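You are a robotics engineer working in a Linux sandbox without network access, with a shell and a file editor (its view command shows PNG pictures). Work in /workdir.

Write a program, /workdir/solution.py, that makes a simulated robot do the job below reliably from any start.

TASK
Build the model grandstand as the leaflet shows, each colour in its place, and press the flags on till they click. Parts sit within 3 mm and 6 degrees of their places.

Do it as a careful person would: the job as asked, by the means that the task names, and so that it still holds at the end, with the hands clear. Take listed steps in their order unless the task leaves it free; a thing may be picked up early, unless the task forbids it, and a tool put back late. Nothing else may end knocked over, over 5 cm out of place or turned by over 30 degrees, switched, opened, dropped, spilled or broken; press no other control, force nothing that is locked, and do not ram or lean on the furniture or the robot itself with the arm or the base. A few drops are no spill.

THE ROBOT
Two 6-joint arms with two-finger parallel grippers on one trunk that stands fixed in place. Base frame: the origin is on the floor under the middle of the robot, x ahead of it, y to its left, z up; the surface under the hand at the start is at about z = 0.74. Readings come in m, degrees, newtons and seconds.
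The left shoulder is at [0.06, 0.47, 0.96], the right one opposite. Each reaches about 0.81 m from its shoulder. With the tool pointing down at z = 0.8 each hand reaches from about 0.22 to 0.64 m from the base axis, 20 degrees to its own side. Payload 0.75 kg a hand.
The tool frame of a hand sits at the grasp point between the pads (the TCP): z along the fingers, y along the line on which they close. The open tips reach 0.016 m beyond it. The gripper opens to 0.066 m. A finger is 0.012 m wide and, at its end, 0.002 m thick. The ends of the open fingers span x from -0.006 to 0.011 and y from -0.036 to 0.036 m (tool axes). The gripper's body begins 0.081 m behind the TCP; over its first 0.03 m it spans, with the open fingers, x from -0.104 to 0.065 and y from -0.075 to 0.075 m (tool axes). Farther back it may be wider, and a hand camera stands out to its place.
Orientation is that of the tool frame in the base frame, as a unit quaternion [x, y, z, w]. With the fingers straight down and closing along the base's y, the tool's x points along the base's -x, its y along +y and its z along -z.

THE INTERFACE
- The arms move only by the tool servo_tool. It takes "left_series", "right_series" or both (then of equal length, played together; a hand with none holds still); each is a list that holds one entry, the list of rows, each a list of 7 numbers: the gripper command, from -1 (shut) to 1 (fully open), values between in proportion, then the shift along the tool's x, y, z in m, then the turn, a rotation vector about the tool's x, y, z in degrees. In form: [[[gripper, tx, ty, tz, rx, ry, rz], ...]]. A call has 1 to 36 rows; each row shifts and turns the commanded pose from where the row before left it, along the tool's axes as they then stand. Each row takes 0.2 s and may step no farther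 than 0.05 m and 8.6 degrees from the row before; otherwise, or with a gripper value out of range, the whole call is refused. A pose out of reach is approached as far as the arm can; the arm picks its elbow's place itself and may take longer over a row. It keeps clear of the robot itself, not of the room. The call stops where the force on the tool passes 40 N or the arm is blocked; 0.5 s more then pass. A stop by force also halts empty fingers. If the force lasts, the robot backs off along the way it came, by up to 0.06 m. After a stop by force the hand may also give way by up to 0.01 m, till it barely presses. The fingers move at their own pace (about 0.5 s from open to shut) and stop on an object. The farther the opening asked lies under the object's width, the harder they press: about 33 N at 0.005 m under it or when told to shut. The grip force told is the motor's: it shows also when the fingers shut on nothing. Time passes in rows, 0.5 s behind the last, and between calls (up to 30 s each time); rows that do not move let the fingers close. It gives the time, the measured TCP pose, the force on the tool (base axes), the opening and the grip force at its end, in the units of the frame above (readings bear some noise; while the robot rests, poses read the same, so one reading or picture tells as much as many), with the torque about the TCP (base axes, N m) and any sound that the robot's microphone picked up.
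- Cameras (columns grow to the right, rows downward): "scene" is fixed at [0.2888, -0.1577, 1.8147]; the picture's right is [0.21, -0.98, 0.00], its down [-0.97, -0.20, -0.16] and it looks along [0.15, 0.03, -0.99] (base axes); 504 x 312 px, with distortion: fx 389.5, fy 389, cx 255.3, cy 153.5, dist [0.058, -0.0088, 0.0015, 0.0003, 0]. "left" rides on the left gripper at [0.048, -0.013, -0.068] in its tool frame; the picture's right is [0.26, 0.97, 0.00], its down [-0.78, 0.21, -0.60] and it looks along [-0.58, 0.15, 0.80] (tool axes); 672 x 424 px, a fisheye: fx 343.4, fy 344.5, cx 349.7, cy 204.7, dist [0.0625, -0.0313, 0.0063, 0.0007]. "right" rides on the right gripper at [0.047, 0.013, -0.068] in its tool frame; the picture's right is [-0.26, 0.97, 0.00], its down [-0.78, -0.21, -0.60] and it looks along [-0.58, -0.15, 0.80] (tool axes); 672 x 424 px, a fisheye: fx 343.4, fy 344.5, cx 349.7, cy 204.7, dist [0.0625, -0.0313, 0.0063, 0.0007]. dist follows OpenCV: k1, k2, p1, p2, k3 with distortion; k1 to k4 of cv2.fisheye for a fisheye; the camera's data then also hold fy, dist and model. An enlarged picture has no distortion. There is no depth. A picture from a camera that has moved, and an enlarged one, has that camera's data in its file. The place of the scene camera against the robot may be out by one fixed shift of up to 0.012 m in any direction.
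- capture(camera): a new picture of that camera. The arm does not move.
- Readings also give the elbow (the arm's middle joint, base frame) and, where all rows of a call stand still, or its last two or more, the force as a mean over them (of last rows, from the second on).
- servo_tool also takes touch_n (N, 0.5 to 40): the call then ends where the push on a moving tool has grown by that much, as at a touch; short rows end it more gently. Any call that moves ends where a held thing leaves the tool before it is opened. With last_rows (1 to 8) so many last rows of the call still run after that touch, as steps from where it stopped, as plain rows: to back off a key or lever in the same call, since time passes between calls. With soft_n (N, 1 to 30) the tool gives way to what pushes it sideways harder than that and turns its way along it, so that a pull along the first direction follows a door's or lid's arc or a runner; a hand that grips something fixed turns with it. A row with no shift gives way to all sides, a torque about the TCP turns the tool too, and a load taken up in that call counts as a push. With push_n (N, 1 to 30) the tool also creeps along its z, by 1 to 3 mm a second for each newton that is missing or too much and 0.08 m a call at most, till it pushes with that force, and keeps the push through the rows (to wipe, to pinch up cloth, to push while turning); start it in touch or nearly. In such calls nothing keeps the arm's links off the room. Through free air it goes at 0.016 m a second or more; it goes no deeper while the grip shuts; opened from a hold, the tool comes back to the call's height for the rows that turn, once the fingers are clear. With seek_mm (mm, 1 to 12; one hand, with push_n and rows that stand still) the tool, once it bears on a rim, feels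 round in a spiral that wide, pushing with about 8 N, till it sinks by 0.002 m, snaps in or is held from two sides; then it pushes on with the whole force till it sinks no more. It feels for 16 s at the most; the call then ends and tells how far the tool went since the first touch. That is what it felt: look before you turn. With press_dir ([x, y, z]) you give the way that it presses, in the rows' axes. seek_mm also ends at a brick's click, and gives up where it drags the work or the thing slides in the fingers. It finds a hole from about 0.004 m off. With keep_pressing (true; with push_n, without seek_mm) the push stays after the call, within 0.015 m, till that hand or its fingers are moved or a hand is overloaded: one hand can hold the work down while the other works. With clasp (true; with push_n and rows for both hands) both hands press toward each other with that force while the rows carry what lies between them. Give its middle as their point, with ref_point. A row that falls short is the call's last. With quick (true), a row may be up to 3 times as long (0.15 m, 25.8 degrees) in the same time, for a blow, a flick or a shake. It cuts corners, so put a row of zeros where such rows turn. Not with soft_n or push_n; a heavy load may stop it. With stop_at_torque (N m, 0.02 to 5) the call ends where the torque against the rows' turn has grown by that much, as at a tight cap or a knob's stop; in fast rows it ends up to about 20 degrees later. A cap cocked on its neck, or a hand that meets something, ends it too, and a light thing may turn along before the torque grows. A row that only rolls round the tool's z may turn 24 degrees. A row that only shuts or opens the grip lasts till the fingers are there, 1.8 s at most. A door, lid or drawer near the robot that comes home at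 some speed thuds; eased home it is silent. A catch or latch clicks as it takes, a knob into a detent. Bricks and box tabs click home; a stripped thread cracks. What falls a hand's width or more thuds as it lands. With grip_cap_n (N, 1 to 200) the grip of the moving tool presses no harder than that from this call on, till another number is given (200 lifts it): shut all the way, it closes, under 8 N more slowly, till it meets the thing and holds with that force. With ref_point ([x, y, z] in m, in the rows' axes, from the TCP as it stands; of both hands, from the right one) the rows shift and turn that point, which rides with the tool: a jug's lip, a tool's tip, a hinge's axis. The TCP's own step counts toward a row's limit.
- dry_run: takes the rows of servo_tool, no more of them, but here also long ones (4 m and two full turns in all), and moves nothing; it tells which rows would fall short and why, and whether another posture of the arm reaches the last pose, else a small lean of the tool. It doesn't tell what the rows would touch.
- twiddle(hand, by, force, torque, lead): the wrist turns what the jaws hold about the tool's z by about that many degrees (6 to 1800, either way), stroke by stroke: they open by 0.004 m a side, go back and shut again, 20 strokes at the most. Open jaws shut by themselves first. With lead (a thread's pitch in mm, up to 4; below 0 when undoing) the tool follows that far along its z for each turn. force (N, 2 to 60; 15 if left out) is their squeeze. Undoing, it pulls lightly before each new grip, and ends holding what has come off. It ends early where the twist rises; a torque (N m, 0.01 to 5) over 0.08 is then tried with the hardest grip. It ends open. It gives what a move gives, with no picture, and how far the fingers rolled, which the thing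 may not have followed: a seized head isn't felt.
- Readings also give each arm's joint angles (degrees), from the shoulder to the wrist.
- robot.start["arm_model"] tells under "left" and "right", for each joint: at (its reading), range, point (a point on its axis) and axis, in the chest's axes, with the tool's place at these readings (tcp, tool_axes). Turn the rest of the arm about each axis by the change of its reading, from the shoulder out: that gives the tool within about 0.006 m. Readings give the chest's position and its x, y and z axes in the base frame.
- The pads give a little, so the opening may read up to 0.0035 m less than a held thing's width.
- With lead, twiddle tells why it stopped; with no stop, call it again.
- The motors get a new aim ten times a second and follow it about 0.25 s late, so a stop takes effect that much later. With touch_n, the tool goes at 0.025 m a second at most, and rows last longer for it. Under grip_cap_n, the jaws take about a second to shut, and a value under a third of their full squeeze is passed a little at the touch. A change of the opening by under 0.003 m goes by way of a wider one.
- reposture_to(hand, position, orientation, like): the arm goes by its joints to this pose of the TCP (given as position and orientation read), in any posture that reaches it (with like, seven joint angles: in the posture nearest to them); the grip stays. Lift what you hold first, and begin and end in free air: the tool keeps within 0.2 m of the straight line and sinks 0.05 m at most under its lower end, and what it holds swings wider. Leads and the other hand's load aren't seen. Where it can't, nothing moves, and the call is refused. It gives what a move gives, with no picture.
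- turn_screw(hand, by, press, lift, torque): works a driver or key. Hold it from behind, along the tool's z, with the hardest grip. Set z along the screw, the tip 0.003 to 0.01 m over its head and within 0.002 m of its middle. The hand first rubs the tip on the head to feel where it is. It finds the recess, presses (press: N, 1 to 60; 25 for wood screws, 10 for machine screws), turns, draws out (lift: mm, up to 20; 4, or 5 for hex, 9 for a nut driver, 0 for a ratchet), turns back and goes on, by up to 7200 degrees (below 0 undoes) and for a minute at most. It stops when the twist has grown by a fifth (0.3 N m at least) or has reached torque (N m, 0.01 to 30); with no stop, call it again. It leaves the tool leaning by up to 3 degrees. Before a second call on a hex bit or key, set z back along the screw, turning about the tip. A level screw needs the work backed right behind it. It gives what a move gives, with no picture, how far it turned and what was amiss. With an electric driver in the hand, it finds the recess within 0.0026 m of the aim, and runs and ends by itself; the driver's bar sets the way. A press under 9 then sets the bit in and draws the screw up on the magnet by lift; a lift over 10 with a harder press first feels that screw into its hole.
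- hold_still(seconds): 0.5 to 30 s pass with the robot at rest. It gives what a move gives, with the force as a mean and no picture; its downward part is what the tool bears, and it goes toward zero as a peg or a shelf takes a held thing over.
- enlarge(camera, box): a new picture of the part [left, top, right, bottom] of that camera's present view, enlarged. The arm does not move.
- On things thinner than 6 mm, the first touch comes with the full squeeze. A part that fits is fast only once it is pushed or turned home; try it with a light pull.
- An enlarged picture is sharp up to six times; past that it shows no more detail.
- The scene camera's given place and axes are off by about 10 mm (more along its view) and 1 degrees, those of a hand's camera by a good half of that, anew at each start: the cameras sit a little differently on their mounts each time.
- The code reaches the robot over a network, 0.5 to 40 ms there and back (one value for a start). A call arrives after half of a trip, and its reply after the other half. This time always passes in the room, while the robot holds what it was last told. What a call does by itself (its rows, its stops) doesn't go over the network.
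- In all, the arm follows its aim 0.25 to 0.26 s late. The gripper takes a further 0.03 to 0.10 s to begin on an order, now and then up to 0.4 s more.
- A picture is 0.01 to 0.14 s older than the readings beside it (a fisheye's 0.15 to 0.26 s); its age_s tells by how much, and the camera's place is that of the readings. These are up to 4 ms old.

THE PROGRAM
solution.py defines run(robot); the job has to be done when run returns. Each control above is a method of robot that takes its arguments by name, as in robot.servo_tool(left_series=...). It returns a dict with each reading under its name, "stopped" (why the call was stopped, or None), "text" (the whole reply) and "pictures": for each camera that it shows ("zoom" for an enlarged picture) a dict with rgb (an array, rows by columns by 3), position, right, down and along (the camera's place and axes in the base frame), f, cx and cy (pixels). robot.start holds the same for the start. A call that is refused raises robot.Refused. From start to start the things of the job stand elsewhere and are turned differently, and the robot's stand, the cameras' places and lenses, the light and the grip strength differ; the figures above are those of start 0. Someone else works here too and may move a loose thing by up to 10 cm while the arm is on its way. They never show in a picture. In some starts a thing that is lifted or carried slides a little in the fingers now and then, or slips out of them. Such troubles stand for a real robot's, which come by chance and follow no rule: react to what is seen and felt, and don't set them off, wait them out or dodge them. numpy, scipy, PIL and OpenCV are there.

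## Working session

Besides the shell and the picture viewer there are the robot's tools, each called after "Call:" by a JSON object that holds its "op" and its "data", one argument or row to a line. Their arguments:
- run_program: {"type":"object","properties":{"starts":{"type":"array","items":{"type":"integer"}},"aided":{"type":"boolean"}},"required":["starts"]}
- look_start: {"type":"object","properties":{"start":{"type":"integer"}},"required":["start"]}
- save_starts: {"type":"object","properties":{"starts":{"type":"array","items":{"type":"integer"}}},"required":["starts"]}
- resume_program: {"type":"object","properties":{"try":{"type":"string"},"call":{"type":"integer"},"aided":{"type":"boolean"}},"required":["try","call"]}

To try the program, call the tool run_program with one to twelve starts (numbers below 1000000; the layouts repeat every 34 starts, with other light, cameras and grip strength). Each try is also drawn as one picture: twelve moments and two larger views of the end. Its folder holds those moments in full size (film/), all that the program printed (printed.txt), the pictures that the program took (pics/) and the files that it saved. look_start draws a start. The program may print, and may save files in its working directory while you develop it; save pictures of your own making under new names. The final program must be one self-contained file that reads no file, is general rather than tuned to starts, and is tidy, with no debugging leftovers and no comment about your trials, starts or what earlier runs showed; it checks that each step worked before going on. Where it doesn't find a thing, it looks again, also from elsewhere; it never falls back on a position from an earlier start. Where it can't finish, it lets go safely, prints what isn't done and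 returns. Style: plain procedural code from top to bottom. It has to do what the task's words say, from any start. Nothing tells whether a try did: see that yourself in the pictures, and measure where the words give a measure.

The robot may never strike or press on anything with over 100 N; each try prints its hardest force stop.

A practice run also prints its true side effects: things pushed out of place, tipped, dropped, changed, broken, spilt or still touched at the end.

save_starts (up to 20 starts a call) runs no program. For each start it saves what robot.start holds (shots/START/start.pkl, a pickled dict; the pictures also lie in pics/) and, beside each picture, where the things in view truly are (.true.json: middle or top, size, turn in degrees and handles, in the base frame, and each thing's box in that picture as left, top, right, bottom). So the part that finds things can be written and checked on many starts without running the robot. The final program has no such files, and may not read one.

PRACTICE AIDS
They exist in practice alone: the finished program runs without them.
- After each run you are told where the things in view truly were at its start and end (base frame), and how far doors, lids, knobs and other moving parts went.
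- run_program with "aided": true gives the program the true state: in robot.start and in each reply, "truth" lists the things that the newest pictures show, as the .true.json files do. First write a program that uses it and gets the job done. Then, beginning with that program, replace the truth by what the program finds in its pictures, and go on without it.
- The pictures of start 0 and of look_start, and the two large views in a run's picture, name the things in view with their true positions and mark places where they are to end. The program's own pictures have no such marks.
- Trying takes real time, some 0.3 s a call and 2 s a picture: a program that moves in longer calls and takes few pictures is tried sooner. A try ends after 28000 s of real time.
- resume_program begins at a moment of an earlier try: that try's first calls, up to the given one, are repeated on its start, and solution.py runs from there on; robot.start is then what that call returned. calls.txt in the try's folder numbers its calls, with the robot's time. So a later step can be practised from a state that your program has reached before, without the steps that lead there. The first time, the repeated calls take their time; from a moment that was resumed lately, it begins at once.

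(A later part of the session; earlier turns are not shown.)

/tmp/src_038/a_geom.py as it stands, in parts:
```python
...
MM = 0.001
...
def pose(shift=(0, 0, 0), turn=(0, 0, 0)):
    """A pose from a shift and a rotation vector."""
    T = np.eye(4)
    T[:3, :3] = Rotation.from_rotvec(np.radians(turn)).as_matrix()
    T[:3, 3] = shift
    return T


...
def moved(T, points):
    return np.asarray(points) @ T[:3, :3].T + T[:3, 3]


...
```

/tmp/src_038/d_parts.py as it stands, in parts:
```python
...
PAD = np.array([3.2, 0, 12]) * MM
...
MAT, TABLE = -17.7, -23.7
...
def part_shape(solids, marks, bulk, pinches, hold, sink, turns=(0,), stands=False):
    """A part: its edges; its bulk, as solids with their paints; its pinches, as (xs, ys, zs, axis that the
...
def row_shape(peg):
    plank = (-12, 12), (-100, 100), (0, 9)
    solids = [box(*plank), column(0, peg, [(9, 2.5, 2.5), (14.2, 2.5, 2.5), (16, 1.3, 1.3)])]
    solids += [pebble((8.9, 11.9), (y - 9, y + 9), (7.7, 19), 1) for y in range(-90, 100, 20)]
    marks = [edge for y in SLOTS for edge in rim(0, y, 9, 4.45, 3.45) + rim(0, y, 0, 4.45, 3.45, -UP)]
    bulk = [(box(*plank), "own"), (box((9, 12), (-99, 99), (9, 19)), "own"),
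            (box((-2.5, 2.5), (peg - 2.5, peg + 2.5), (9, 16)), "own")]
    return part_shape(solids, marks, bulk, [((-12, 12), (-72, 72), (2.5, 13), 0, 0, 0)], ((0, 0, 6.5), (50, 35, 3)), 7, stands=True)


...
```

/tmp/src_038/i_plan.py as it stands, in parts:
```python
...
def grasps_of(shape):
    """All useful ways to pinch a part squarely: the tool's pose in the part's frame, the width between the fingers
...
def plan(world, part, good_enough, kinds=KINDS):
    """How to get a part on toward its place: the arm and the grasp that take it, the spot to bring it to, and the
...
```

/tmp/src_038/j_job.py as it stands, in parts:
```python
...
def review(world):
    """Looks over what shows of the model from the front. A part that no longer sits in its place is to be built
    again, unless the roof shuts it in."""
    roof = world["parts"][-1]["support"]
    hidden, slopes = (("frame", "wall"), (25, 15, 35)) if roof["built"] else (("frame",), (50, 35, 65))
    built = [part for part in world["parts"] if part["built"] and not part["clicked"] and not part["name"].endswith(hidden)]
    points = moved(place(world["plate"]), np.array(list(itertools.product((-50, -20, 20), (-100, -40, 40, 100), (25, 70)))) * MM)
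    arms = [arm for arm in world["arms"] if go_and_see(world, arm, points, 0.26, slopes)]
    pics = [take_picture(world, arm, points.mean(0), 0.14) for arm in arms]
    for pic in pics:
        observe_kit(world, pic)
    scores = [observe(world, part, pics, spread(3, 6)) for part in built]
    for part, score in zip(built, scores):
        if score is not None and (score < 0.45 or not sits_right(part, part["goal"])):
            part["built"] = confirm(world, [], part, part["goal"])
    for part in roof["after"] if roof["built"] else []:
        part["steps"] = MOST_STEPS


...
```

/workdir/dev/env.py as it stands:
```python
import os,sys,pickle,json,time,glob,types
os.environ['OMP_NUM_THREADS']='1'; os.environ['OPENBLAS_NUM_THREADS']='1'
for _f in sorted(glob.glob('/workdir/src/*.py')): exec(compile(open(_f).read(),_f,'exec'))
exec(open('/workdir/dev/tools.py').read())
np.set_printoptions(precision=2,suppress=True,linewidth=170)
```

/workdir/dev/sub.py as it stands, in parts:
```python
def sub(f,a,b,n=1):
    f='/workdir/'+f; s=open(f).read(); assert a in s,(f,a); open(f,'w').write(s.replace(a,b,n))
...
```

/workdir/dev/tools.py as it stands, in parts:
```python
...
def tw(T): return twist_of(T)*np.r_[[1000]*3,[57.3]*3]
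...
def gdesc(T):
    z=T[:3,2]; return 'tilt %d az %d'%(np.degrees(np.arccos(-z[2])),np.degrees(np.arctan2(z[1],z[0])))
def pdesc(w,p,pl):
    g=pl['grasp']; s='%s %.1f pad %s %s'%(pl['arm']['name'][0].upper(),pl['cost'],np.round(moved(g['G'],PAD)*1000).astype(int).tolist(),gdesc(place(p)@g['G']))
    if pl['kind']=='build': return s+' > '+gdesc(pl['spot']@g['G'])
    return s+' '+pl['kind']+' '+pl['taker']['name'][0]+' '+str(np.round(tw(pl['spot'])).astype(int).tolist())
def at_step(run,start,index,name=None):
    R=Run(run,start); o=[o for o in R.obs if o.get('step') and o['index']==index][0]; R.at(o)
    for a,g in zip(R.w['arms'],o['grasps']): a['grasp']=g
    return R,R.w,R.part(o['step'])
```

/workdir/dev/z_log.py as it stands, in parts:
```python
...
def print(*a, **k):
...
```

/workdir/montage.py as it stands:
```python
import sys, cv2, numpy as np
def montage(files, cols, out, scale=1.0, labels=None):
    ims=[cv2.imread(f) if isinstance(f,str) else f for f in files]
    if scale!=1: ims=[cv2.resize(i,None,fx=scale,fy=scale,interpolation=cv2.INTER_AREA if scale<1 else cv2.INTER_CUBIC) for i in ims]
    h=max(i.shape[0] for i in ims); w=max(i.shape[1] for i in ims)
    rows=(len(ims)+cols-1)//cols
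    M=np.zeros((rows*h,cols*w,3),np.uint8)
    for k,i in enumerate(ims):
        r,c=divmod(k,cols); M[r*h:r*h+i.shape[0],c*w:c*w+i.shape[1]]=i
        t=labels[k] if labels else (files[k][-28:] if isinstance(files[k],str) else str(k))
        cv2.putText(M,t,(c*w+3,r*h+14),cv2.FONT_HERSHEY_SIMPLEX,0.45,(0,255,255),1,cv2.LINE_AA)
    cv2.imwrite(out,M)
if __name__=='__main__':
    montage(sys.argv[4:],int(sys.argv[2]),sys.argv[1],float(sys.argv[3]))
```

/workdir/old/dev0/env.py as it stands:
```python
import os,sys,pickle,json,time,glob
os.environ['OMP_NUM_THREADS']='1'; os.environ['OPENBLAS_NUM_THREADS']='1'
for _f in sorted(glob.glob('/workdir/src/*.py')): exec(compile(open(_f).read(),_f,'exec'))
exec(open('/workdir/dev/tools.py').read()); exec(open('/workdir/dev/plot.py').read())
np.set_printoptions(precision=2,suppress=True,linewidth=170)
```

```bash
cd /workdir && cat src/h_hunt.py src/f_room.py
```

```text
# ---------------------------------------------------------------- finding a part that has fallen

def evidence(view, solids, part):
    """What a picture has to say about a missing part, at a quarter of its size: the distance to the known solids,
    and how much each pixel looks like the part's own and other paint where these wouldn't show anyway."""
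    pic, camera, _ = view
    rgb = cv2.resize(smooth(pic), None, fx=0.25, fy=0.25, interpolation=cv2.INTER_AREA)
    uv = np.moveaxis(np.indices(rgb.shape[:2])[::-1], 0, -1) * 4 + 1.5
    far, which = first_hits(solids, camera[:3, 3], to_rays(pic, uv).reshape(-1, 3) @ camera[:3, :3].T, 1 * MM)
    expected = np.array([str(s["paint"]) for s in solids] + ["any"])[which].reshape(rgb.shape[:2])
    maps = paint_maps(tints(rgb), pic["camera"], paints_of(part))
    for k, paint in enumerate(paints_of(part)):
        maps[..., k] = np.where(np.isin(expected, (paint, "any", "None")), maps[..., k].clip(None, 0), maps[..., k])
    return dict(view=view, far=far.reshape(rgb.shape[:2]), maps=maps)


def rating(part, evidences, Ts, blur, edges, worst=-1.0):
    """How well each of many poses of the part explains the paints in the pictures and, with some weight, their edges.
    A wrong paint counts no less than `worst`."""
    shape, total = part["shape"], np.zeros(len(Ts))
    points, normals, owners = shape["scatter"]
    other = np.array([paint != "own" for paint in shape["paints"]], int)[owners]
    ids = thinned(np.arange(len(shape["at"])), 200)[0]
    for each in evidences:
        pic, camera, _ = each["view"]
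        M, scale = (inv(camera) @ Ts).astype(np.float32), pic["f"] / norm(moved(inv(camera), Ts[0, :3, 3]))
        eyes = -np.einsum("nji,nj->ni", M[:, :3, :3], M[:, :3, 3])

        def projected(at):
            P = swept(M, at.astype(np.float32))
            uv = to_pixels(pic, P)
            u, v = np.moveaxis(np.clip(uv / 4, 0, np.array(each["far"].shape[::-1]) - 1).astype(int), -1, 0)
            return uv, u, v, in_picture(pic, uv, 2) & (np.sqrt(np.einsum("nij,nij->ni", P, P)) < each["far"][v, u] + 5 * MM)

        def facing(at, normal):
            return (eyes @ normal.T - np.sum(at * normal, 1)) / np.linalg.norm(eyes, axis=1, keepdims=True)

        _, u, v, shows = projected(points)
        maps = cv2.GaussianBlur(each["maps"].clip(worst), (0, 0), blur * scale / 4)
        total += 4 * np.mean(maps[v, u, other] * shows * facing(points, normals).clip(0), 1)
        if edges:
            at, level = shape["at"][ids], int(np.clip(np.log2(blur * scale / 1.5), 0, 3))
            uv, _, _, shows = projected(at)
            f1, f2 = facing(at, shape["n1"][ids]), facing(at, shape["n2"][ids])
            shows &= ((f1 > 0) != (f2 > 0)) | (shape["crease"][ids] & (np.minimum(f1, f2) > 0.12))
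            along = to_pixels(pic, swept(M, (at + 2 * MM * shape["way"][ids]).astype(np.float32))) - uv
            way = np.round(np.arctan2(along[..., 0], -along[..., 1]) / np.pi * WAYS).astype(int) % WAYS
            maps = edge_maps(pic, level)
            u, v = np.moveaxis(np.clip(uv / 2 ** level + 0.5, 0, np.array(maps.shape[:0:-1]) - 1).astype(int), -1, 0)
            total += edges * 2 * ((maps[way, v, u] / 255 - 0.3) * shows) @ shape["length"][ids] / shape["length"][ids].sum()
    return total / len(evidences)


def tumbled(part, solids, centre, reach, count):
    """Random poses in which the part may have come to lie on the solids, with its middle within reach of a centre.
    Some keep about the turn that it had last."""
    shape, step = part["shape"], 3 * MM
    size = int((reach + shape["radius"]) / step) + 2
    eye = centre + 100 * UP
    grid = centre + np.dstack([np.moveaxis(np.indices((2 * size + 1,) * 2) - size, 0, -1) * step, np.zeros((2 * size + 1,) * 2)])
    heights = eye[2] - first_hits(solids, eye, unit(grid.reshape(-1, 3) - eye), -1.5 * MM)[0].reshape(grid.shape[:2]) + 1.5 * MM
    rests = np.array([rest[:3, :3] for rest in shape["rests"]] + [np.eye(3)])
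    lean = RANDOM.normal(size=(count, 3)) * RANDOM.choice([0.02, 0.2, 0.6], (count, 1))
    R = about(2, RANDOM.uniform(0, 360, count)) @ rests[RANDOM.integers(len(rests), size=count)]
    R[::4] = place(part)[:3, :3]
    shifts = RANDOM.uniform(-reach, reach, (count, 3)) * RANDOM.choice([0.4, 1], (count, 1))
    Ts = poses(Rotation.from_rotvec(lean).as_matrix() @ R, shifts * (1, 1, 0)) @ pose(-shape["middle"])
    skin = swept(Ts.astype(np.float32), shape["skin"][thinned(np.arange(len(shape["skin"])), 80)[0]].astype(np.float32))
    i, j = np.moveaxis(np.round(skin[..., :2] / step).astype(int) + size, -1, 0)
    Ts[:, :3, 3] += np.c_[np.tile(centre[:2], (count, 1)), (heights[i, j].clip(TABLE_TOP) - skin[..., 2]).max(1)]
    return Ts


def likeliest(part, evidences, solids, centre, reach):
    """Distinct poses near a centre that explain the pictures well, best first: the best of many random ones,
    each improved by random steps."""
    shape = part["shape"]
    middle, coarse = pose(shape["middle"]), 1.5 * MM + shape["radius"] / 25
    for span, batches in ((reach, 16), (0.25 * shape["radius"] + 3 * MM, 6)):
        Ts = tumbled(part, solids, centre, span, 2000 * batches)
        merit = np.concatenate([rating(part, evidences, batch, coarse + span / 60, 0, -0.05) for batch in np.split(Ts, batches)])
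        Ts, kept = Ts[np.argsort(-merit)[:1500]], []
        Ts = Ts[np.argsort(-rating(part, evidences, Ts, coarse, 1, -0.25))]
        while len(Ts) and len(kept) < 24:
            kept.append(Ts[0])
            Ts = Ts[np.linalg.norm(swept(Ts, shape["corners"]) - moved(Ts[0], shape["corners"]), axis=2).max(1) > 0.45 * shape["radius"]]
        Ts = np.array(kept)
        for size in np.geomspace(2 * coarse, 0.6 * MM, 12):
            steps = RANDOM.normal(size=(len(Ts) * 70, 6)) * size * RANDOM.uniform(0.1, 1.2, (len(Ts) * 70, 1))
            steps[::70] = 0
            steps = poses(Rotation.from_rotvec(steps[:, 3:] / shape["levers"]).as_matrix(), steps[:, :3])
            Ts = (Ts @ middle)[:, None] @ steps.reshape(-1, 70, 4, 4) @ inv(middle)
            merit = rating(part, evidences, Ts.reshape(-1, 4, 4), 0.7 * size, 1, -0.25).reshape(-1, 70)
            Ts, merit = Ts[np.arange(len(Ts)), merit.argmax(1)], merit.max(1)
        Ts = Ts[np.argsort(-merit)]
        centre = moved(Ts[0], shape["middle"])
    return Ts


def fit_in_all(part, evidences, T):
    """Fits the part to several pictures in turn. Gives its pose and how well its edges and paints fit;
    wood and white have an allowance, as they often lie on their like."""
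    shape, views, results = part["shape"], [each["view"] for each in evidences], []
    cov = spread_about(pose(shape["middle"]), 2, np.degrees(2.5 * MM / shape["levers"]))
    for view in views * 2:
        results.append(fit(view, shape, T, cov + spread(0.4, 0.2), spread(1e-3, 1e-3) if len(results) >= len(views) else None))
        T, cov = results[-1]["pose"], results[-1]["cov"]
    shown = [result["score"] for result in results[len(views):] if result["count"] >= 40]
    return dict(pose=T, explains=sum(explained(view, shape, T) for view in views), score=np.median(shown) if len(shown) > 1 else 0.0,
                painted=rating(part, evidences, T[None], 1 * MM, 0)[0] + 0.25 * (part["paint"] in ("wood", "white")))


def flips(shape):
    """The turns about a part's middle that leave its box about the same."""
    size, middle, turns = np.ptp(shape["corners"], axis=0), pose(shape["middle"]), Rotation.create_group("O").as_matrix()
    return middle @ poses(turns[np.abs(np.abs(turns) @ size - size).max(1) < 9.5 * MM], 0) @ inv(middle)


def best_fit(part, evidences, Ts):
    """The fit, from any of the poses or from a flip of the best one, that explains the pictures best."""
    fits = []
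    for _ in range(2):
        fits += [fit_in_all(part, evidences, T) for T in Ts]
        most = max([result["explains"] for result in fits] + [50])
        best = max(fits, key=lambda result: result["explains"] / most + result["painted"] + 0.5 * (result["painted"] > 0))
        Ts = best["pose"] @ flips(part["shape"])
    return best


def hunt(world, part, centre):
    """Looks from several sides for a part that lies, in any way, not far from a point. Gives whether it was found."""
    kit, radius, seen, sights = world["kit"], part["shape"]["radius"], [], []
    centre, reach = np.r_[centre[:2], place(kit)[2, 3]], 0.11
    suspects = [part["local"], part["lay"], inv(place(kit)) @ place(part["support"]) @ part["goal"]]
    for slopes in ((70, 85, 55), (50, 65, 38), (60, 45, 80), (45, 60, 35)):
        arms = sorted(world["arms"], key=lambda arm: norm(arm["shoulder"] - centre))
        points = centre + np.array(list(itertools.product((-1, 0, 1), (-1, 0, 1), (0.1,)))) * (0.5 * reach + 0.4 * radius)
        arm = next((arm for arm in arms if go_and_see(world, arm, points, 0.13 + 1.1 * reach + 0.6 * radius, slopes, [], sights)), None)
        if arm is None:
            continue
        look(world, arm)
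        pic = take_picture(world, arm, centre, reach + radius)
        observe_kit(world, pic)
        view, solids = view_of(world, pic, part), obstacles(world, part)
        sights.append(unit(centre - view[1][:3, 3]))
        hands = [s for each in world["arms"] for s in gripper_solids(place(each["hand"]), each["width"])[:8 if each is arm else None]]
        seen.append((evidence(view, solids + hands, part), inv(place(kit)) @ view[1]))
        evidences = [dict(each, view=(each["view"][0], place(kit) @ camera, each["view"][2])) for each, camera in seen]
        if len(seen) < 2:
            continue
        best = best_fit(part, evidences, [*place(kit) @ suspects, *likeliest(part, evidences, solids, centre, reach)[:6]])
        suspects.append(inv(place(kit)) @ best["pose"])
        if best["score"] > 0.78 - 0.065 * len(seen) and best["painted"] > 0:
            assume(world, part, kit, suspects[-1], spread_about(pose(part["shape"]["middle"]), 1, 1.5))
            part["known"] = True
            return True
    return False


def lose(world, part):
    """Notes that a part is no longer where it was believed to be."""
    attach(world, part, world["kit"])
    part.update(known=False, built=False, hints=[moved(part["local"], part["shape"]["middle"])])


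def print_is_up(world, part):
    """Whether a board's print, which stands in its upper half, shows where its believed pose puts that half."""
    shape, T = part["shape"], place(part)
    arm = next((arm for arm in world["arms"] if go_and_see(world, arm, moved(T, shape["corners"]), 0.17, (50, 75, 25), [], T[:3, 1:3].T)), None)
    need(arm is not None, f"the print of the {part['name']} is not to be seen")
    pic = take_picture(world, arm, moved(T, shape["middle"]), 0.07)
    observe(world, part, [pic])
    face = shape["middle"] + np.sign(moved(inv(place(part)), place(arm["camera"])[:3, 3])) * (2 * MM, 0, 0)
    tint, shows, _ = from_above(view_of(world, pic, part), place(part) @ pose(face, (0, -90, 0)), (0.011, 0.03), 0.5 * MM)
    ink = (np.abs(tint - np.median(tint, (0, 1))).sum(-1) * shows).mean(1)
    return ink @ np.linspace(-1, 1, len(ink)) > 0


def turn_right_way(world, part, before):
    """A panel's outline is the same in four poses: takes the one that fits its print and is turned least from before."""
    Ts = flips(part["shape"])
    if "board" in part["name"]:
        Ts = Ts[(Ts[:, 2, 2] > 0) == print_is_up(world, part)]
    T = min(part["local"] @ Ts, key=lambda T: norm(turn_of(inv(before) @ T)))
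    assume(world, part, world["kit"], T, spread_about(pose(part["shape"]["middle"]), 1, 1.5))


def find_again(world, part):
    """Hunts for a part wherever there is a hint of it, and looks over the whole table for it."""
    before = part["local"]
    for arm in world["arms"]:
        go_home(world, arm)
    for last in (False, True):
        for _ in range(3):
            if part["hints"] and not part["known"]:
                hint = part["hints"][0]
                part["hints"] = [other for other in part["hints"] if norm(other - hint) > 0.06]
                hunt(world, part, moved(place(world["kit"]), hint))
        if not part["known"] and not last:
            survey(world, [part])
    part["steps"] += 0 if part["known"] else 3
    need(part["known"], f"the {part['name']} is not to be seen")
    if part["shape"]["panel"]:
        turn_right_way(world, part, before)


# ---------------------------------------------------------------- room to move

FAR = 0.04
SIGHT = about(0, 19.0)


def hand_clouds(Ts, width):
    """Points on the gripper at many poses, piece by piece, each with the room that it needs."""
    shift = Ts[:, None, :3, 1] * np.reshape(width, (-1, 1, 1)) / 2
    return [(swept(Ts, points) + side * shift, pad) for points, side, pad in gripper_skin()]


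def arm_clouds(arm, Ts, width, load=None):
    """The same with the forearm, and with the part that the hand carries."""
    _, elbow, wrist, _ = forward(arm, joints_for(arm, Ts)[0])
    clouds = hand_clouds(Ts, width) + [(np.linspace(elbow, wrist, 7, axis=1), 0.05)]
    return clouds + ([(swept(Ts @ load["local"], load["shape"]["skin"]), 0.0)] if load else [])


def clearance(clouds, solids):
    """For each pose, the least distance between its points and the solids."""
    least = np.full(len(clouds[0][0]), FAR)
    low, high = np.array([s["corners"].min(0) for s in solids]), np.array([s["corners"].max(0) for s in solids])
    for cloud, pad in clouds:
        gaps = np.maximum(low - cloud.max(1)[:, None], cloud.min(1)[:, None] - high).max(-1) - pad
        for k in np.flatnonzero((gaps < least[:, None]).any(0)):
            near = (gaps[:, k] < least) & (least > -5 * MM)
            least[near] = np.minimum(least[near], -depth_in(solids[k], cloud[near]).max(1) - pad)
    return least


def surroundings(world, arm, *without):
    """The obstacles and the other arm."""
    other = other_arm(world, arm)
    return obstacles(world, *without) + arm_solids(world, other, place(other["hand"]))


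def aimed(position, yaw=0.0, tilt=0.0):
    """The tool pointing down, tilted away from the robot and then turned."""
    return poses(about(2, yaw) @ about(1, 180.0 - tilt), position)


def home(arm):
    return aimed((0.27, np.copysign(0.40, arm["shoulder"][1]), 1.03))


def way_through(arm, stops):
    """Tool poses in small steps of the joints through the stops, and the length of each step."""
    q = joints_for(arm, np.array(stops))[0]
    steps = [q[:1]] + [np.linspace(a, b, int(np.abs(b - a).max() / 1.5) + 3)[1:] for a, b in zip(q, q[1:])]
    Ts = forward(arm, np.concatenate(steps))[0]
    reach = 0.07 + (2 * arm["held"]["shape"]["radius"] if arm["held"] else 0)
    shifts = np.linalg.norm(np.diff(Ts[:, :3, 3], axis=0), axis=1)
    turns = Rotation.from_matrix(np.swapaxes(Ts[:-1, :3, :3], 1, 2) @ Ts[1:, :3, :3]).magnitude()
    return Ts, np.maximum(shifts + reach * turns, 0.26 * turns)


def quickest(arm, ways, solids):
    """The quickest free one of the ways, at a speed that suits the room along it, as one pose for each row."""
    best, least = None, np.inf
    for Ts, lengths in sorted((way_through(arm, stops) for stops in ways), key=lambda way: way[1].sum()):
        if lengths.sum() / 0.03 > 0.8 * least:
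            break
        room = clearance(arm_clouds(arm, Ts, arm["width"], arm["held"]), solids)
        travelled = np.r_[0, np.cumsum(lengths)]
        wanted = np.minimum(room[0] + 0.15 * travelled, room[-1] + 0.15 * (travelled[-1] - travelled)) - 2 * MM
        rows = np.r_[0, np.cumsum(lengths / np.clip(0.8 * np.minimum(room[1:], room[:-1]), 0.005, 0.03))]
        cost = rows[-1] + 15 * max(0, (np.minimum(wanted, 0.015) - room).max() / MM)
        if (room > np.minimum(wanted, 0.007)).all() and cost < least:
            least, count = cost, int(rows[-1]) + 1
            at = np.interp(np.r_[1:count, count - 0.3, count] / count * rows[-1], rows, np.arange(len(rows)))
            q = joints_for(arm, Ts)[0]
            best = forward(arm, np.transpose([np.interp(at, np.arange(len(q)), joint) for joint in q.T]))[0]
    return best


def route(world, arm, goal, detours=0):
    """A free way to a tool pose, or None. Where the plain ways are blocked, so many random detours are tried."""
    start, solids = place(arm["hand"]), surroundings(world, arm, arm["held"])

    def lifted(T, height, inward):
        return pose(height * (UP + inward * unit((arm["shoulder"] - T[:3, 3]) * (1, 1, 0)))) @ T

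    def reachable(options):
        return [stops for stops in options if all(joints_for(arm, T)[1] > -2 for T in stops)]

    def detour():
        a, b = joints_for(arm, np.array([start, goal]))[0]
        T = forward(arm, a + RANDOM.uniform(size=6) * (b - a) + RANDOM.normal(size=6) * (10, 8, 8, 15, 15, 20))[0]
        return [lifted(T, RANDOM.uniform(0.03, 0.2), RANDOM.uniform(-0.3, 0.7))]

    firsts, lasts = (reachable([[]] + [[lifted(T, *lift)] for lift in ((0.04, 0), (0.09, 0), (0.09, 0.6), (0.17, 0.4))]
                               + [[T @ pose((0, 0, -0.05)), lifted(T @ pose((0, 0, -0.05)), 0.06, 0.3)]]) for T in (start, goal))
    way = quickest(arm, [[start, *first, *middle, *last[::-1], goal]
                         for first in firsts for middle in ([], [home(arm)]) for last in lasts], solids)
    if way is None and detours:
        way = quickest(arm, [[start, *firsts[RANDOM.integers(len(firsts))], *middle, *lasts[RANDOM.integers(len(lasts))][::-1], goal]
                             for middle in reachable([detour() for _ in range(detours)])], solids)
    return way


def viewpoints(world, arm, points, distance, slopes, solids, across=()):
    """Tool poses from which the arm's camera sees the points past its open fingers, with their costs, best first.
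    Slopes are the heights of view to choose from, the best one first; `across` holds lines of sight to differ from."""
    middle, whole, mount = points.mean(0), world["robot"].start["pictures"][arm["name"]], arm["camera"]["local"]
    far, slope, bearing, roll = np.meshgrid(distance * np.array([1, 1.25, 1.6, 2.1]), slopes, np.arange(0, 360, 15.0),
                                            np.arange(0, 360, 20.0), indexing="ij")
    R = about(2, bearing) @ about(1, 90.0 + slope) @ about(2, roll)
    cameras = poses(R @ SIGHT.T, middle - far[..., None] * R[..., 2]).reshape(-1, 4, 4)
    Ts = cameras @ inv(mount)
    q, room = joints_for(arm, Ts)
    cost = (2 * np.log(far / distance) + ((slope - slopes[0]) / 40) ** 2).ravel()
    cost += np.exp(-room / 5) + np.abs(q - arm["joints"]).max(1) / 250
    ids = np.flatnonzero(room > 2)
    eyes, which = np.unique(cameras[ids, :3, 3].round(6), axis=0, return_inverse=True)
    free = np.array([~shaded(solids, eye, points + 3 * MM * unit(eye - points)) for eye in eyes]).reshape(-1, len(points))[which]
    P = (points - cameras[ids, None, :3, 3]) @ cameras[ids, :3, :3]
    free &= in_picture(whole, to_pixels(whole, P), 10)
    free &= ~shaded(gripper_solids(inv(mount), OPEN, 2 * MM)[:8], np.zeros(3), P.reshape(-1, 3)).reshape(free.shape)
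    cost[ids] -= 3 * np.log(free.mean(1) + 0.02)
    sights = unit(middle - cameras[ids, :3, 3])
    for sight in across:
        cost[ids] += 2 * (sights @ sight) ** 6 + 0.5 * (sights @ sight) ** 2
    ids = ids[np.argsort(cost[ids])[:400]]
    room = clearance(arm_clouds(arm, Ts[ids], OPEN), solids)
    cost[ids] += 40 * (FAR - room)
    ids = ids[room > 0.02]
    ids = ids[np.argsort(cost[ids])]
    return Ts[ids], cost[ids]
```

```bash
cd /workdir && sed -n 90,130p dev/tools.py; cat > /tmp/t1.py <<'EOF'
exec(open('/workdir/dev/env.py').read())
R,w,p=at_step(38,161,264)
print(p['name'],p['known'],tw(p['local']))
for q in w['parts']:
    if q['name'] in ('left frame','red row','yellow figure','wall','yellow board','back left post','roof','left flag'):
        print(q['name'],[ (np.round(r[2,:3],2).tolist()) for r in q['shape']['rests']])
EOF
python /tmp/t1.py
```

```text
def pdesc(w,p,pl):
    g=pl['grasp']; s='%s %.1f pad %s %s'%(pl['arm']['name'][0].upper(),pl['cost'],np.round(moved(g['G'],PAD)*1000).astype(int).tolist(),gdesc(place(p)@g['G']))
    if pl['kind']=='build': return s+' > '+gdesc(pl['spot']@g['G'])
    return s+' '+pl['kind']+' '+pl['taker']['name'][0]+' '+str(np.round(tw(pl['spot'])).astype(int).tolist())
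def at_step(run,start,index,name=None):
    R=Run(run,start); o=[o for o in R.obs if o.get('step') and o['index']==index][0]; R.at(o)
    for a,g in zip(R.w['arms'],o['grasps']): a['grasp']=g
    return R,R.w,R.part(o['step'])
blue row False [-32.9  291.27  -6.11  -3.71  90.43   3.71]
left frame [[0.0, 1.0, 0.0], [-0.0, -1.0, 0.0]]
red row [[0.0, 0.0, 1.0], [0.43, -0.02, -0.9], [-1.0, 0.0, 0.0], [1.0, 0.0, 0.0]]
yellow figure [[-1.0, 0.0, -0.04], [0.0, 1.0, 0.0], [-0.0, -1.0, 0.0], [0.92, 0.0, -0.39], [0.0, 0.0, 1.0], [-0.0, 0.0, -1.0]]
wall [[1.0, 0.0, 0.0], [-1.0, 0.0, 0.0]]
yellow board [[1.0, 0.0, 0.0], [-1.0, 0.0, 0.0]]
back left post [[-1.0, 0.0, 0.0], [0.0, 1.0, 0.0], [1.0, 0.0, 0.0], [-0.0, -1.0, 0.0]]
roof [[0.0, 0.0, 1.0]]
left flag [[0.99, 0.0, -0.12], [-0.99, 0.0, -0.12], [-0.0, -0.99, -0.12], [0.0, 0.89, 0.46], [0.0, 0.0, 1.0]]
```

```bash
cd /workdir && python - <<'EOF'
exec(open('/workdir/dev/sub.py').read())
sub('src/d_parts.py','''    return part_shape(solids, marks, bulk, [((-12, 12), (-72, 72), (2.5, 13), 0, 0, 0)], ((0, 0, 6.5), (50, 35, 3)), 7, stands=True)
''','''    pinches = [((-12, 12), (-72, 72), (2.5, 13), 0, 0, 0), ((-12, 2), (-72, 72), (0, 9), 2, 0, 4), ((5, 15), (-72, 72), (0, 19), 2, 0, 6)]
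    return part_shape(solids, marks, bulk, pinches, ((0, 0, 6.5), (50, 35, 3)), 7, stands=True)
''')
EOF
cat > /tmp/t1.py <<'EOF'
exec(open('/workdir/dev/env.py').read())
R,w,p=at_step(38,161,264)
p['known']=True
g=grasps_of(p['shape']); print(len(g['G']), np.unique(np.round(g['width']*1000),return_counts=True))
t=time.time(); pl=plan(w,p,7); print(time.time()-t, pl['cost'], pdesc(w,p,pl) if 'grasp' in pl else None)
if 'regrasp' in pl: print(pl['regrasp']['width'], moved(pl['regrasp']['G'],PAD)*1000, gdesc(pl['spot']@pl['regrasp']['G']), gdesc(pl['spot']@pl['grasp']['G']))
rng=np.random.default_rng(int(sys.argv[1]))
for k,rest in enumerate(p['shape']['rests']):
    for j in range(5):
        x,y,yaw=rng.uniform(-0.17,-0.06),rng.uniform(0.17,0.33),rng.choice([0,180])+rng.normal()*15
        p['local']=pose((x,y,MAT*MM),(0,0,yaw))@rest
        # undo the arbitrary turn of the rest
        d=p['local'][:3,1]; a=np.degrees(np.arctan2(d[1],d[0]))-90
        p['local']=pose((x,y,MAT*MM),(0,0,yaw-a))@rest
        t=time.time(); pl=plan(w,p,7); print(k,np.round([x*1000,y*1000,yaw]),'%.1fs'%(time.time()-t), pdesc(w,p,pl)+' w%.0f'%(pl['grasp']['width']*1000) if 'grasp' in pl else None,flush=True)
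EOF
python /tmp/t1.py 0
```

```text
2716 (array([ 9., 19., 24.]), array([ 589,  832, 1295]))
1.844970941543579 12.577691044646986 L 12.6 pad [-8, 29, 5] tilt 14 az -87 hand r [325, 3, 922, 43, 0, -112]
0.024 [  0.  -14.4   8.5] tilt 45 az 13 tilt 55 az -127
0 [-100.  213.    2.] 0.6s L 5.2 pad [0, 14, 10] tilt 29 az -90 > tilt 29 az -90 w24
0 [-81. 316.  20.] 0.5s L 5.1 pad [0, 14, 10] tilt 29 az -90 > tilt 29 az -90 w24
0 [-90. 257. 171.] 0.6s L 5.2 pad [0, 14, 10] tilt 29 az -90 > tilt 29 az -90 w24
0 [-170.  307.  177.] 0.5s L 5.2 pad [0, 14, 10] tilt 29 az -90 > tilt 29 az -90 w24
0 [-90. 198.  -5.] 0.5s L 5.2 pad [0, 14, 10] tilt 29 az -90 > tilt 29 az -90 w24
1 [-137.  238.  178.] 2.1s L 17.4 pad [1, -1, 3] tilt 17 az 129 hand r [317, -72, 935, 56, -146, 90] w26
1 [-156.  277.  194.] 1.9s L 17.4 pad [1, -1, 3] tilt 17 az 129 hand r [317, -72, 935, 56, -146, 90] w26
1 [-128.  330.  166.] 1.9s L 17.4 pad [1, -1, 3] tilt 17 az 129 hand r [317, -72, 935, 56, -146, 90] w26
1 [-95. 274. 177.] 2.0s L 17.4 pad [1, -1, 3] tilt 17 az 129 hand r [317, -72, 935, 56, -146, 90] w26
1 [-155.  285.  183.] 2.1s L 17.4 pad [1, -1, 3] tilt 17 az 129 hand r [317, -72, 935, 56, -146, 90] w26
2 [-136.  248.  192.] 2.1s L 12.6 pad [-8, 29, 5] tilt 14 az -89 hand r [325, 3, 922, 43, 0, -112] w9
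2 [-131.  261.  203.] 2.0s L 12.6 pad [-8, 29, 5] tilt 14 az -89 hand r [325, 3, 922, 43, 0, -112] w9
2 [-105.  224.  175.] 2.1s L 12.6 pad [-8, 29, 5] tilt 14 az -89 hand r [325, 3, 922, 43, 0, -112] w9
2 [-145.  270.   27.] 2.0s L 12.7 pad [-8, 29, 5] tilt 14 az -89 hand r [325, 3, 922, 43, 0, -112] w9
2 [-78. 296.  -0.] 1.8s L 12.6 pad [-8, 29, 5] tilt 14 az -89 hand r [325, 3, 922, 43, 0, -112] w9
3 [-164.  224.    6.] 1.9s L 15.1 pad [10, 0, 10] tilt 0 az 16 hand r [325, 3, 922, 0, -38, 61] w19
3 [-120.  297.  170.] 1.7s L 15.1 pad [10, 0, 10] tilt 0 az 16 hand r [325, 3, 922, 0, -38, 61] w19
3 [-125.  202.   26.] 1.9s L 15.1 pad [10, 0, 10] tilt 0 az 16 hand r [325, 3, 922, 0, -38, 61] w19
3 [-106.  218.  204.] 1.9s L 15.1 pad [10, 0, 10] tilt 0 az 16 hand r [325, 3, 922, 0, -38, 61] w19
3 [-66. 228. 147.] 1.7s L 15.1 pad [10, 0, 10] tilt 0 az 16 hand r [325, 3, 922, 0, -38, 61] w19
```

```bash
cd /workdir && python - <<'EOF'
exec(open('/workdir/dev/sub.py').read())
sub('src/j_job.py','(("frame", "wall"), (25, 15, 35))','(("frame", "wall", "blue row"), (25, 15, 35))')
EOF
grep -E "STEP|PLAN|TROUBLE|HUNT|ASIDE|REVIEW" runs/038_start165/log.txt | cut -c1-150 | sed -n 1,200p | awk '$1>=240' | head -70; python dev/resume.py 38 161 250 5 220 && ./mk.sh dev dev/x_resume.py
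```

```text
 248  393.9 STEP yellow figure
 248  393.9 PLAN yellow figure NONE
 248  393.9 PLAN yellow figure right 21.0 pad [ 0.5  4.5 16.6] w 10.0 tilt 16 az 23 rest [ 309. -114.  754.   88.   24.   24.] 
 248  393.9 PLAN yellow figure right 21.0 pad [ 0.5  4.5 16.6] w 10.0 tilt 16 az 23 rest [ 309. -114.  754.   88.   24.   24.] 
 248  393.9 PLAN yellow figure right 21.0 pad [ 0.5  4.5 16.6] w 10.0 tilt 16 az 23 rest [ 309. -114.  754.   88.   24.   24.] 
 248  393.9 PLAN yellow figure right 21.9 pad [ 0.5  3.  16.6] w 10.0 tilt 1 az 40 rest [ 309. -114.  754.   88.   24.   24.] 
 248  393.9 PLAN yellow figure NONE
 248  393.9 PLAN yellow figure right 22.1 pad [ 0.5  3.  16.6] w 10.0 tilt 1 az 40 rest [ 309. -114.  754.   88.   24.   24.] 
 248  393.9 PLAN front left post right 11.6 pad [ 0.    0.   98.33] w 10.0 tilt 45 az -89 rest [310. 203. 751.  90.   0.   0.] 
 262  447.6 PLAN front left post right 10.6 pad [ 0.15 -0.1  97.83] w 10.0 tilt 44 az -90 rest [310. 203. 751.  90.   0.   0.] 
 271  470.8 STEP yellow figure
 271  470.8 PLAN yellow figure right 22.2 pad [ 0.5  3.  16.6] w 10.0 tilt 1 az 40 rest [ 309. -114.  754.   88.   24.   24.] 
 283  495.0 PLAN yellow figure right 18.6 pad [ 0.6  4.2 15. ] w 10.0 tilt 0 az -137 rest [ 309. -113.  754.   88.   24.   24.] 
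 291  515.0 STEP yellow figure
 291  515.0 PLAN yellow figure right 8.5 pad [ 0.5  3.  18.1] w 10.0 tilt 45 az 120 rest [ 318. -287.  746.    0.    0.   31.] 
 303  536.6 PLAN yellow figure right 9.2 pad [ 0.5   3.7  18.73] w 10.0 tilt 44 az 120 rest [ 356. -179.  746.    0.    0.   31.] 
 311  553.9 STEP yellow figure
 311  553.9 PLAN yellow figure right 1.7 pad [ 0.5   0.   14.35] w 15.0 tilt 0 az 176 build  
 321  567.4 PLAN yellow figure right 1.0 pad [-0.34 -0.1  14.25] w 15.0 tilt 0 az -135 build  
 342  593.7 STEP green figure
 342  593.7 PLAN green figure right 1.9 pad [ 0.5  0.  16.6] w 15.0 tilt 30 az 120 build  
 354  616.5 PLAN green figure right 1.1 pad [ 1.42 -0.04 15.81] w 15.0 tilt 29 az 119 build  
 376  644.2 STEP orange figure
 376  644.2 PLAN orange figure right 1.7 pad [ 0.5  0.  16.6] w 15.0 tilt 30 az -84 build  
 389  666.2 PLAN orange figure right 0.7 pad [-0.22 -0.05 16.8 ] w 15.0 tilt 30 az -82 build  
 409  692.6 STEP wall
 409  692.6 PLAN wall right 1.0 pad [ 0.   0.  95.5] w 4.0 tilt 30 az 90 build  
 420  713.1 PLAN wall right 0.8 pad [ 0.08 -0.29 95.86] w 4.0 tilt 30 az 91 build  
 443  743.8 STEP yellow board
 443  743.8 PLAN yellow board right 2.6 pad [  0.   -15.33  29.  ] w 4.0 tilt 0 az 174 build  
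 454  767.8 PLAN yellow board right 2.2 pad [ -0.02 -14.75  29.94] w 4.0 tilt 0 az 47 build  
 473  794.9 STEP green board
 473  794.9 PLAN green board right 2.1 pad [  0.   -15.33  29.  ] w 4.0 tilt 0 az 175 build  
 484  814.3 PLAN green board right 1.6 pad [ -0.1  -15.8   29.48] w 4.0 tilt 0 az 9 build  
 507  843.3 STEP back left post
 507  843.3 PLAN back left post right 3.3 pad [  0.   2. 104.] w 10.0 tilt 44 az -89 build  
 519  865.3 PLAN back left post right 2.6 pad [ -0.01   3.03 104.8 ] w 10.0 tilt 44 az -89 build  
 519  865.3 TROUBLE the right arm has no free way
 521  878.2 STEP back left post
 521  878.2 PLAN back left post right 2.6 pad [ -0.01   3.03 104.8 ] w 10.0 tilt 44 az -88 build  
 542  926.5 STEP front left post
 542  926.5 PLAN front left post left 3.4 pad [ 0.    2.   98.33] w 10.0 tilt 15 az 90 build  
 553  946.6 PLAN front left post left 1.5 pad [ 0.01  0.79 98.63] w 10.0 tilt 15 az 85 build  
 575  976.8 STEP back right post
 575  976.8 PLAN back right post right 0.9 pad [ 0.    0.   98.33] w 10.0 tilt 14 az 0 build  
 585  998.5 PLAN back right post right 0.5 pad [-0.34 -0.07 98.65] w 10.0 tilt 15 az 2 build  
 617 1044.4 STEP front right post
 617 1044.4 PLAN front right post right 0.4 pad [ 0.    0.   84.67] w 10.0 tilt 14 az 0 build  
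 628 1066.6 PLAN front right post right 0.0 pad [-0.33 -0.08 85.88] w 10.0 tilt 14 az 1 build  
 655 1103.0 REVIEW
 660 1112.8 STEP roof
 660 1112.8 PLAN roof left 1.5 pad [ 0.  0. 18.] w 16.0 tilt 45 az -89 build  
 670 1132.6 PLAN roof left 0.7 pad [ 0.04  0.45 18.93] w 16.0 tilt 44 az -89 build  
 690 1157.4 STEP left flag
 690 1157.4 PLAN left flag right 12.4 pad [-3.28 -0.16 10.65] w 13.7 tilt 30 az 7 rest [430.  10. 868.   0.   0.  30.] SLANT
 690 1157.4 PLAN left flag right 6.1 pad [0.  0.  8.5] w 13.0 tilt 0 az 140 rest [313. -63. 746.  -0.   0.   1.] 
 703 1187.6 PLAN left flag right 5.1 pad [0.02 0.02 8.09] w 13.0 tilt 0 az -159 rest [313. -63. 746.  -0.   0.   1.] 
 712 1208.7 STEP left flag
 712 1208.7 PLAN left flag left 2.7 pad [ 0.  0. 10.] w 13.0 tilt 30 az -89 build  
 726 1232.3 PLAN left flag left 1.2 pad [ 0.09 -0.14  9.53] w 13.0 tilt 29 az -93 build  
 745 1258.9 STEP right flag
 745 1258.9 PLAN right flag right 11.7 pad [-3.31 -0.34 10.78] w 13.3 tilt 32 az -15 rest [ 310. -243.  746.    0.    0.  151.] SLANT
 760 1290.3 PLAN right flag right 0.7 pad [-2.81  0.18 11.74] w 13.3 tilt 32 az -15 build  SLANT
 778 1316.5 REVIEW
2763 solution.py
```

Call:
{"op": "resume_program", "data": {
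  "try": "038_start161",
  "call": 250
}}

```text
start 161: the program ran to its end; ended at 514 s after 69 calls; force stops 0; side effects: none; picture: runs/039_start161/film.png
truly, at the start (base frame, m): stepped frame middle [0.545, -0.205, 0.78], turned -90.0 degrees; stepped frame middle [0.545, -0.257, 0.78], turned -90.0 degrees; stepped frame middle [0.545, -0.309, 0.78], turned -90.0 degrees; seat row middle [0.366, 0.255, 0.755], turned -90.0 degrees; spectator figure middle [0.29, -0.509, 0.754], turned -141.0 degrees; seat row middle [0.312, 0.255, 0.755], turned -90.0 degrees; spectator figure middle [0.259, -0.329, 0.754], turned -75.0 degrees; seat row middle [0.42, 0.255, 0.755], turned -90.0 degrees; spectator figure middle [0.657, -0.284, 0.754], turned 89.0 degrees; wall panel middle [0.45, -0.315, 0.796], turned -90.0 degrees; advert board middle [0.388, -0.38, 0.762], turned -90.0 degrees; advert board middle [0.388, -0.245, 0.762], turned -90.0 degrees; roof post middle [0.515, -0.37, 0.806], turned -90.0 degrees; roof post middle [0.515, -0.422, 0.806], turned -90.0 degrees; roof post middle [0.57, -0.37, 0.806], turned -90.0 degrees; roof post middle [0.57, -0.422, 0.806], turned -90.0 degrees
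truly, at the end (base frame, m): stepped frame middle [0.47, 0.055, 0.786], turned -90.0 degrees; stepped frame middle [0.47, -0.025, 0.786], turned -90.0 degrees; stepped frame middle [0.47, -0.105, 0.786], turned -90.0 degrees; seat row middle [0.444, -0.025, 0.789], turned -90.0 degrees; seat row middle [0.469, -0.025, 0.806], turned -90.0 degrees; spectator figure middle [0.259, -0.329, 0.754], turned -75.0 degrees; seat row middle [0.496, -0.025, 0.823], turned -90.0 degrees; spectator figure middle [0.657, -0.284, 0.754], turned 89.0 degrees; wall panel middle [0.45, -0.315, 0.796], turned -90.0 degrees; advert board middle [0.388, -0.38, 0.762], turned -90.0 degrees; advert board middle [0.388, -0.245, 0.762], turned -90.0 degrees; roof post middle [0.515, -0.37, 0.806], turned -90.0 degrees; roof post middle [0.57, -0.37, 0.806], turned -90.0 degrees; roof post middle [0.57, -0.422, 0.806], turned -90.0 degrees; grandstand roof middle [0.528, 0.255, 0.759], turned -90.0 degrees; chequered flag middle [0.328, -0.436, 0.773], turned -119.0 degrees
```

```bash
cd /workdir; grep -E "STEP|PLAN|TROUBLE|HUNT|ASIDE|REVIEW|fingers|off " runs/039_start161/log.txt | cut -c1-150 | head -60
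```

```text
 250    0.0 STEP blue row
 253  391.8    fingers l 66.0 -> 65.9
 256  395.7    fingers l 66.0 -> 65.9
 259  406.7    fingers l 66.0 -> 65.9
 261  406.7 HUNT blue row True [-32.66 291.16  -6.06  -3.67  90.27   3.63]
 261  406.7 PLAN blue row left 12.6 pad [-7.5 28.8  4.5] w 9.0 tilt 15 az -86 hand [ 325.    3.  922.   43.   -0. -112.] 
 262  418.1    fingers l 29.0 -> 29.0
 269  427.4    fingers l 0.0 -> 7.8
 271  429.3 PLAN blue row left 7.2 pad [-7.74 28.12  4.44] w 9.0 tilt 15 az -89 hand [ 325.    3.  922.   43.   -0. -112.] 
 274  440.8    fingers r 44.0 -> 43.8
 284  457.5    fingers r 0.0 -> 23.0
 286  459.6    fingers l 29.0 -> 28.8
 289  466.6 STEP blue row
 289  466.6 PLAN blue row right 3.6 pad [  0.05 -13.33   8.04] w 24.0 tilt 46 az 13 build  
 293  486.5    fingers l 66.0 -> 65.8
 299  490.6    off blue row [ 0.85  1.18 13.33  0.32 -0.38 -0.14]
 303  494.7    off blue row [ 0.08 -0.27  4.53 -0.11 -0.18  0.11]
 303  494.7    off blue row [ 0.08 -0.27  4.53 -0.11 -0.18  0.11]
 306  497.3    off blue row [-0.67 -0.52  0.53 -0.29  0.02  0.  ]
 306  497.3    off blue row [-0.67 -0.52  0.53 -0.29  0.02  0.  ]
 306  497.3    off blue row [-0.67 -0.52  0.53 -0.29  0.02  0.  ]
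 309  499.0    off blue row [-0.31  0.47 -0.19  0.03 -0.08  0.1 ]
 309  499.0    off blue row [-0.31  0.47 -0.19  0.03 -0.08  0.1 ]
 309  499.0    off blue row [-0.31  0.47 -0.19  0.03 -0.08  0.1 ]
 311  501.6    fingers r 44.0 -> 44.0
 314  503.8    off blue row [-0.25  0.21 -0.18  0.01  0.23  0.06]
 314  503.8 REVIEW
 315  507.4    fingers l 66.0 -> 65.8
 317  514.3    fingers r 66.0 -> 65.9
 319  514.3    off red row [-0.28 -0.25 -0.22  0.04 -0.45 -0.09]
 319  514.3    off white row [-0.4  -0.36 -0.16 -0.05 -0.38 -0.03]
 319  514.3    off blue row [ 0.04  0.13 -0.01  0.01 -0.05  0.03]
```

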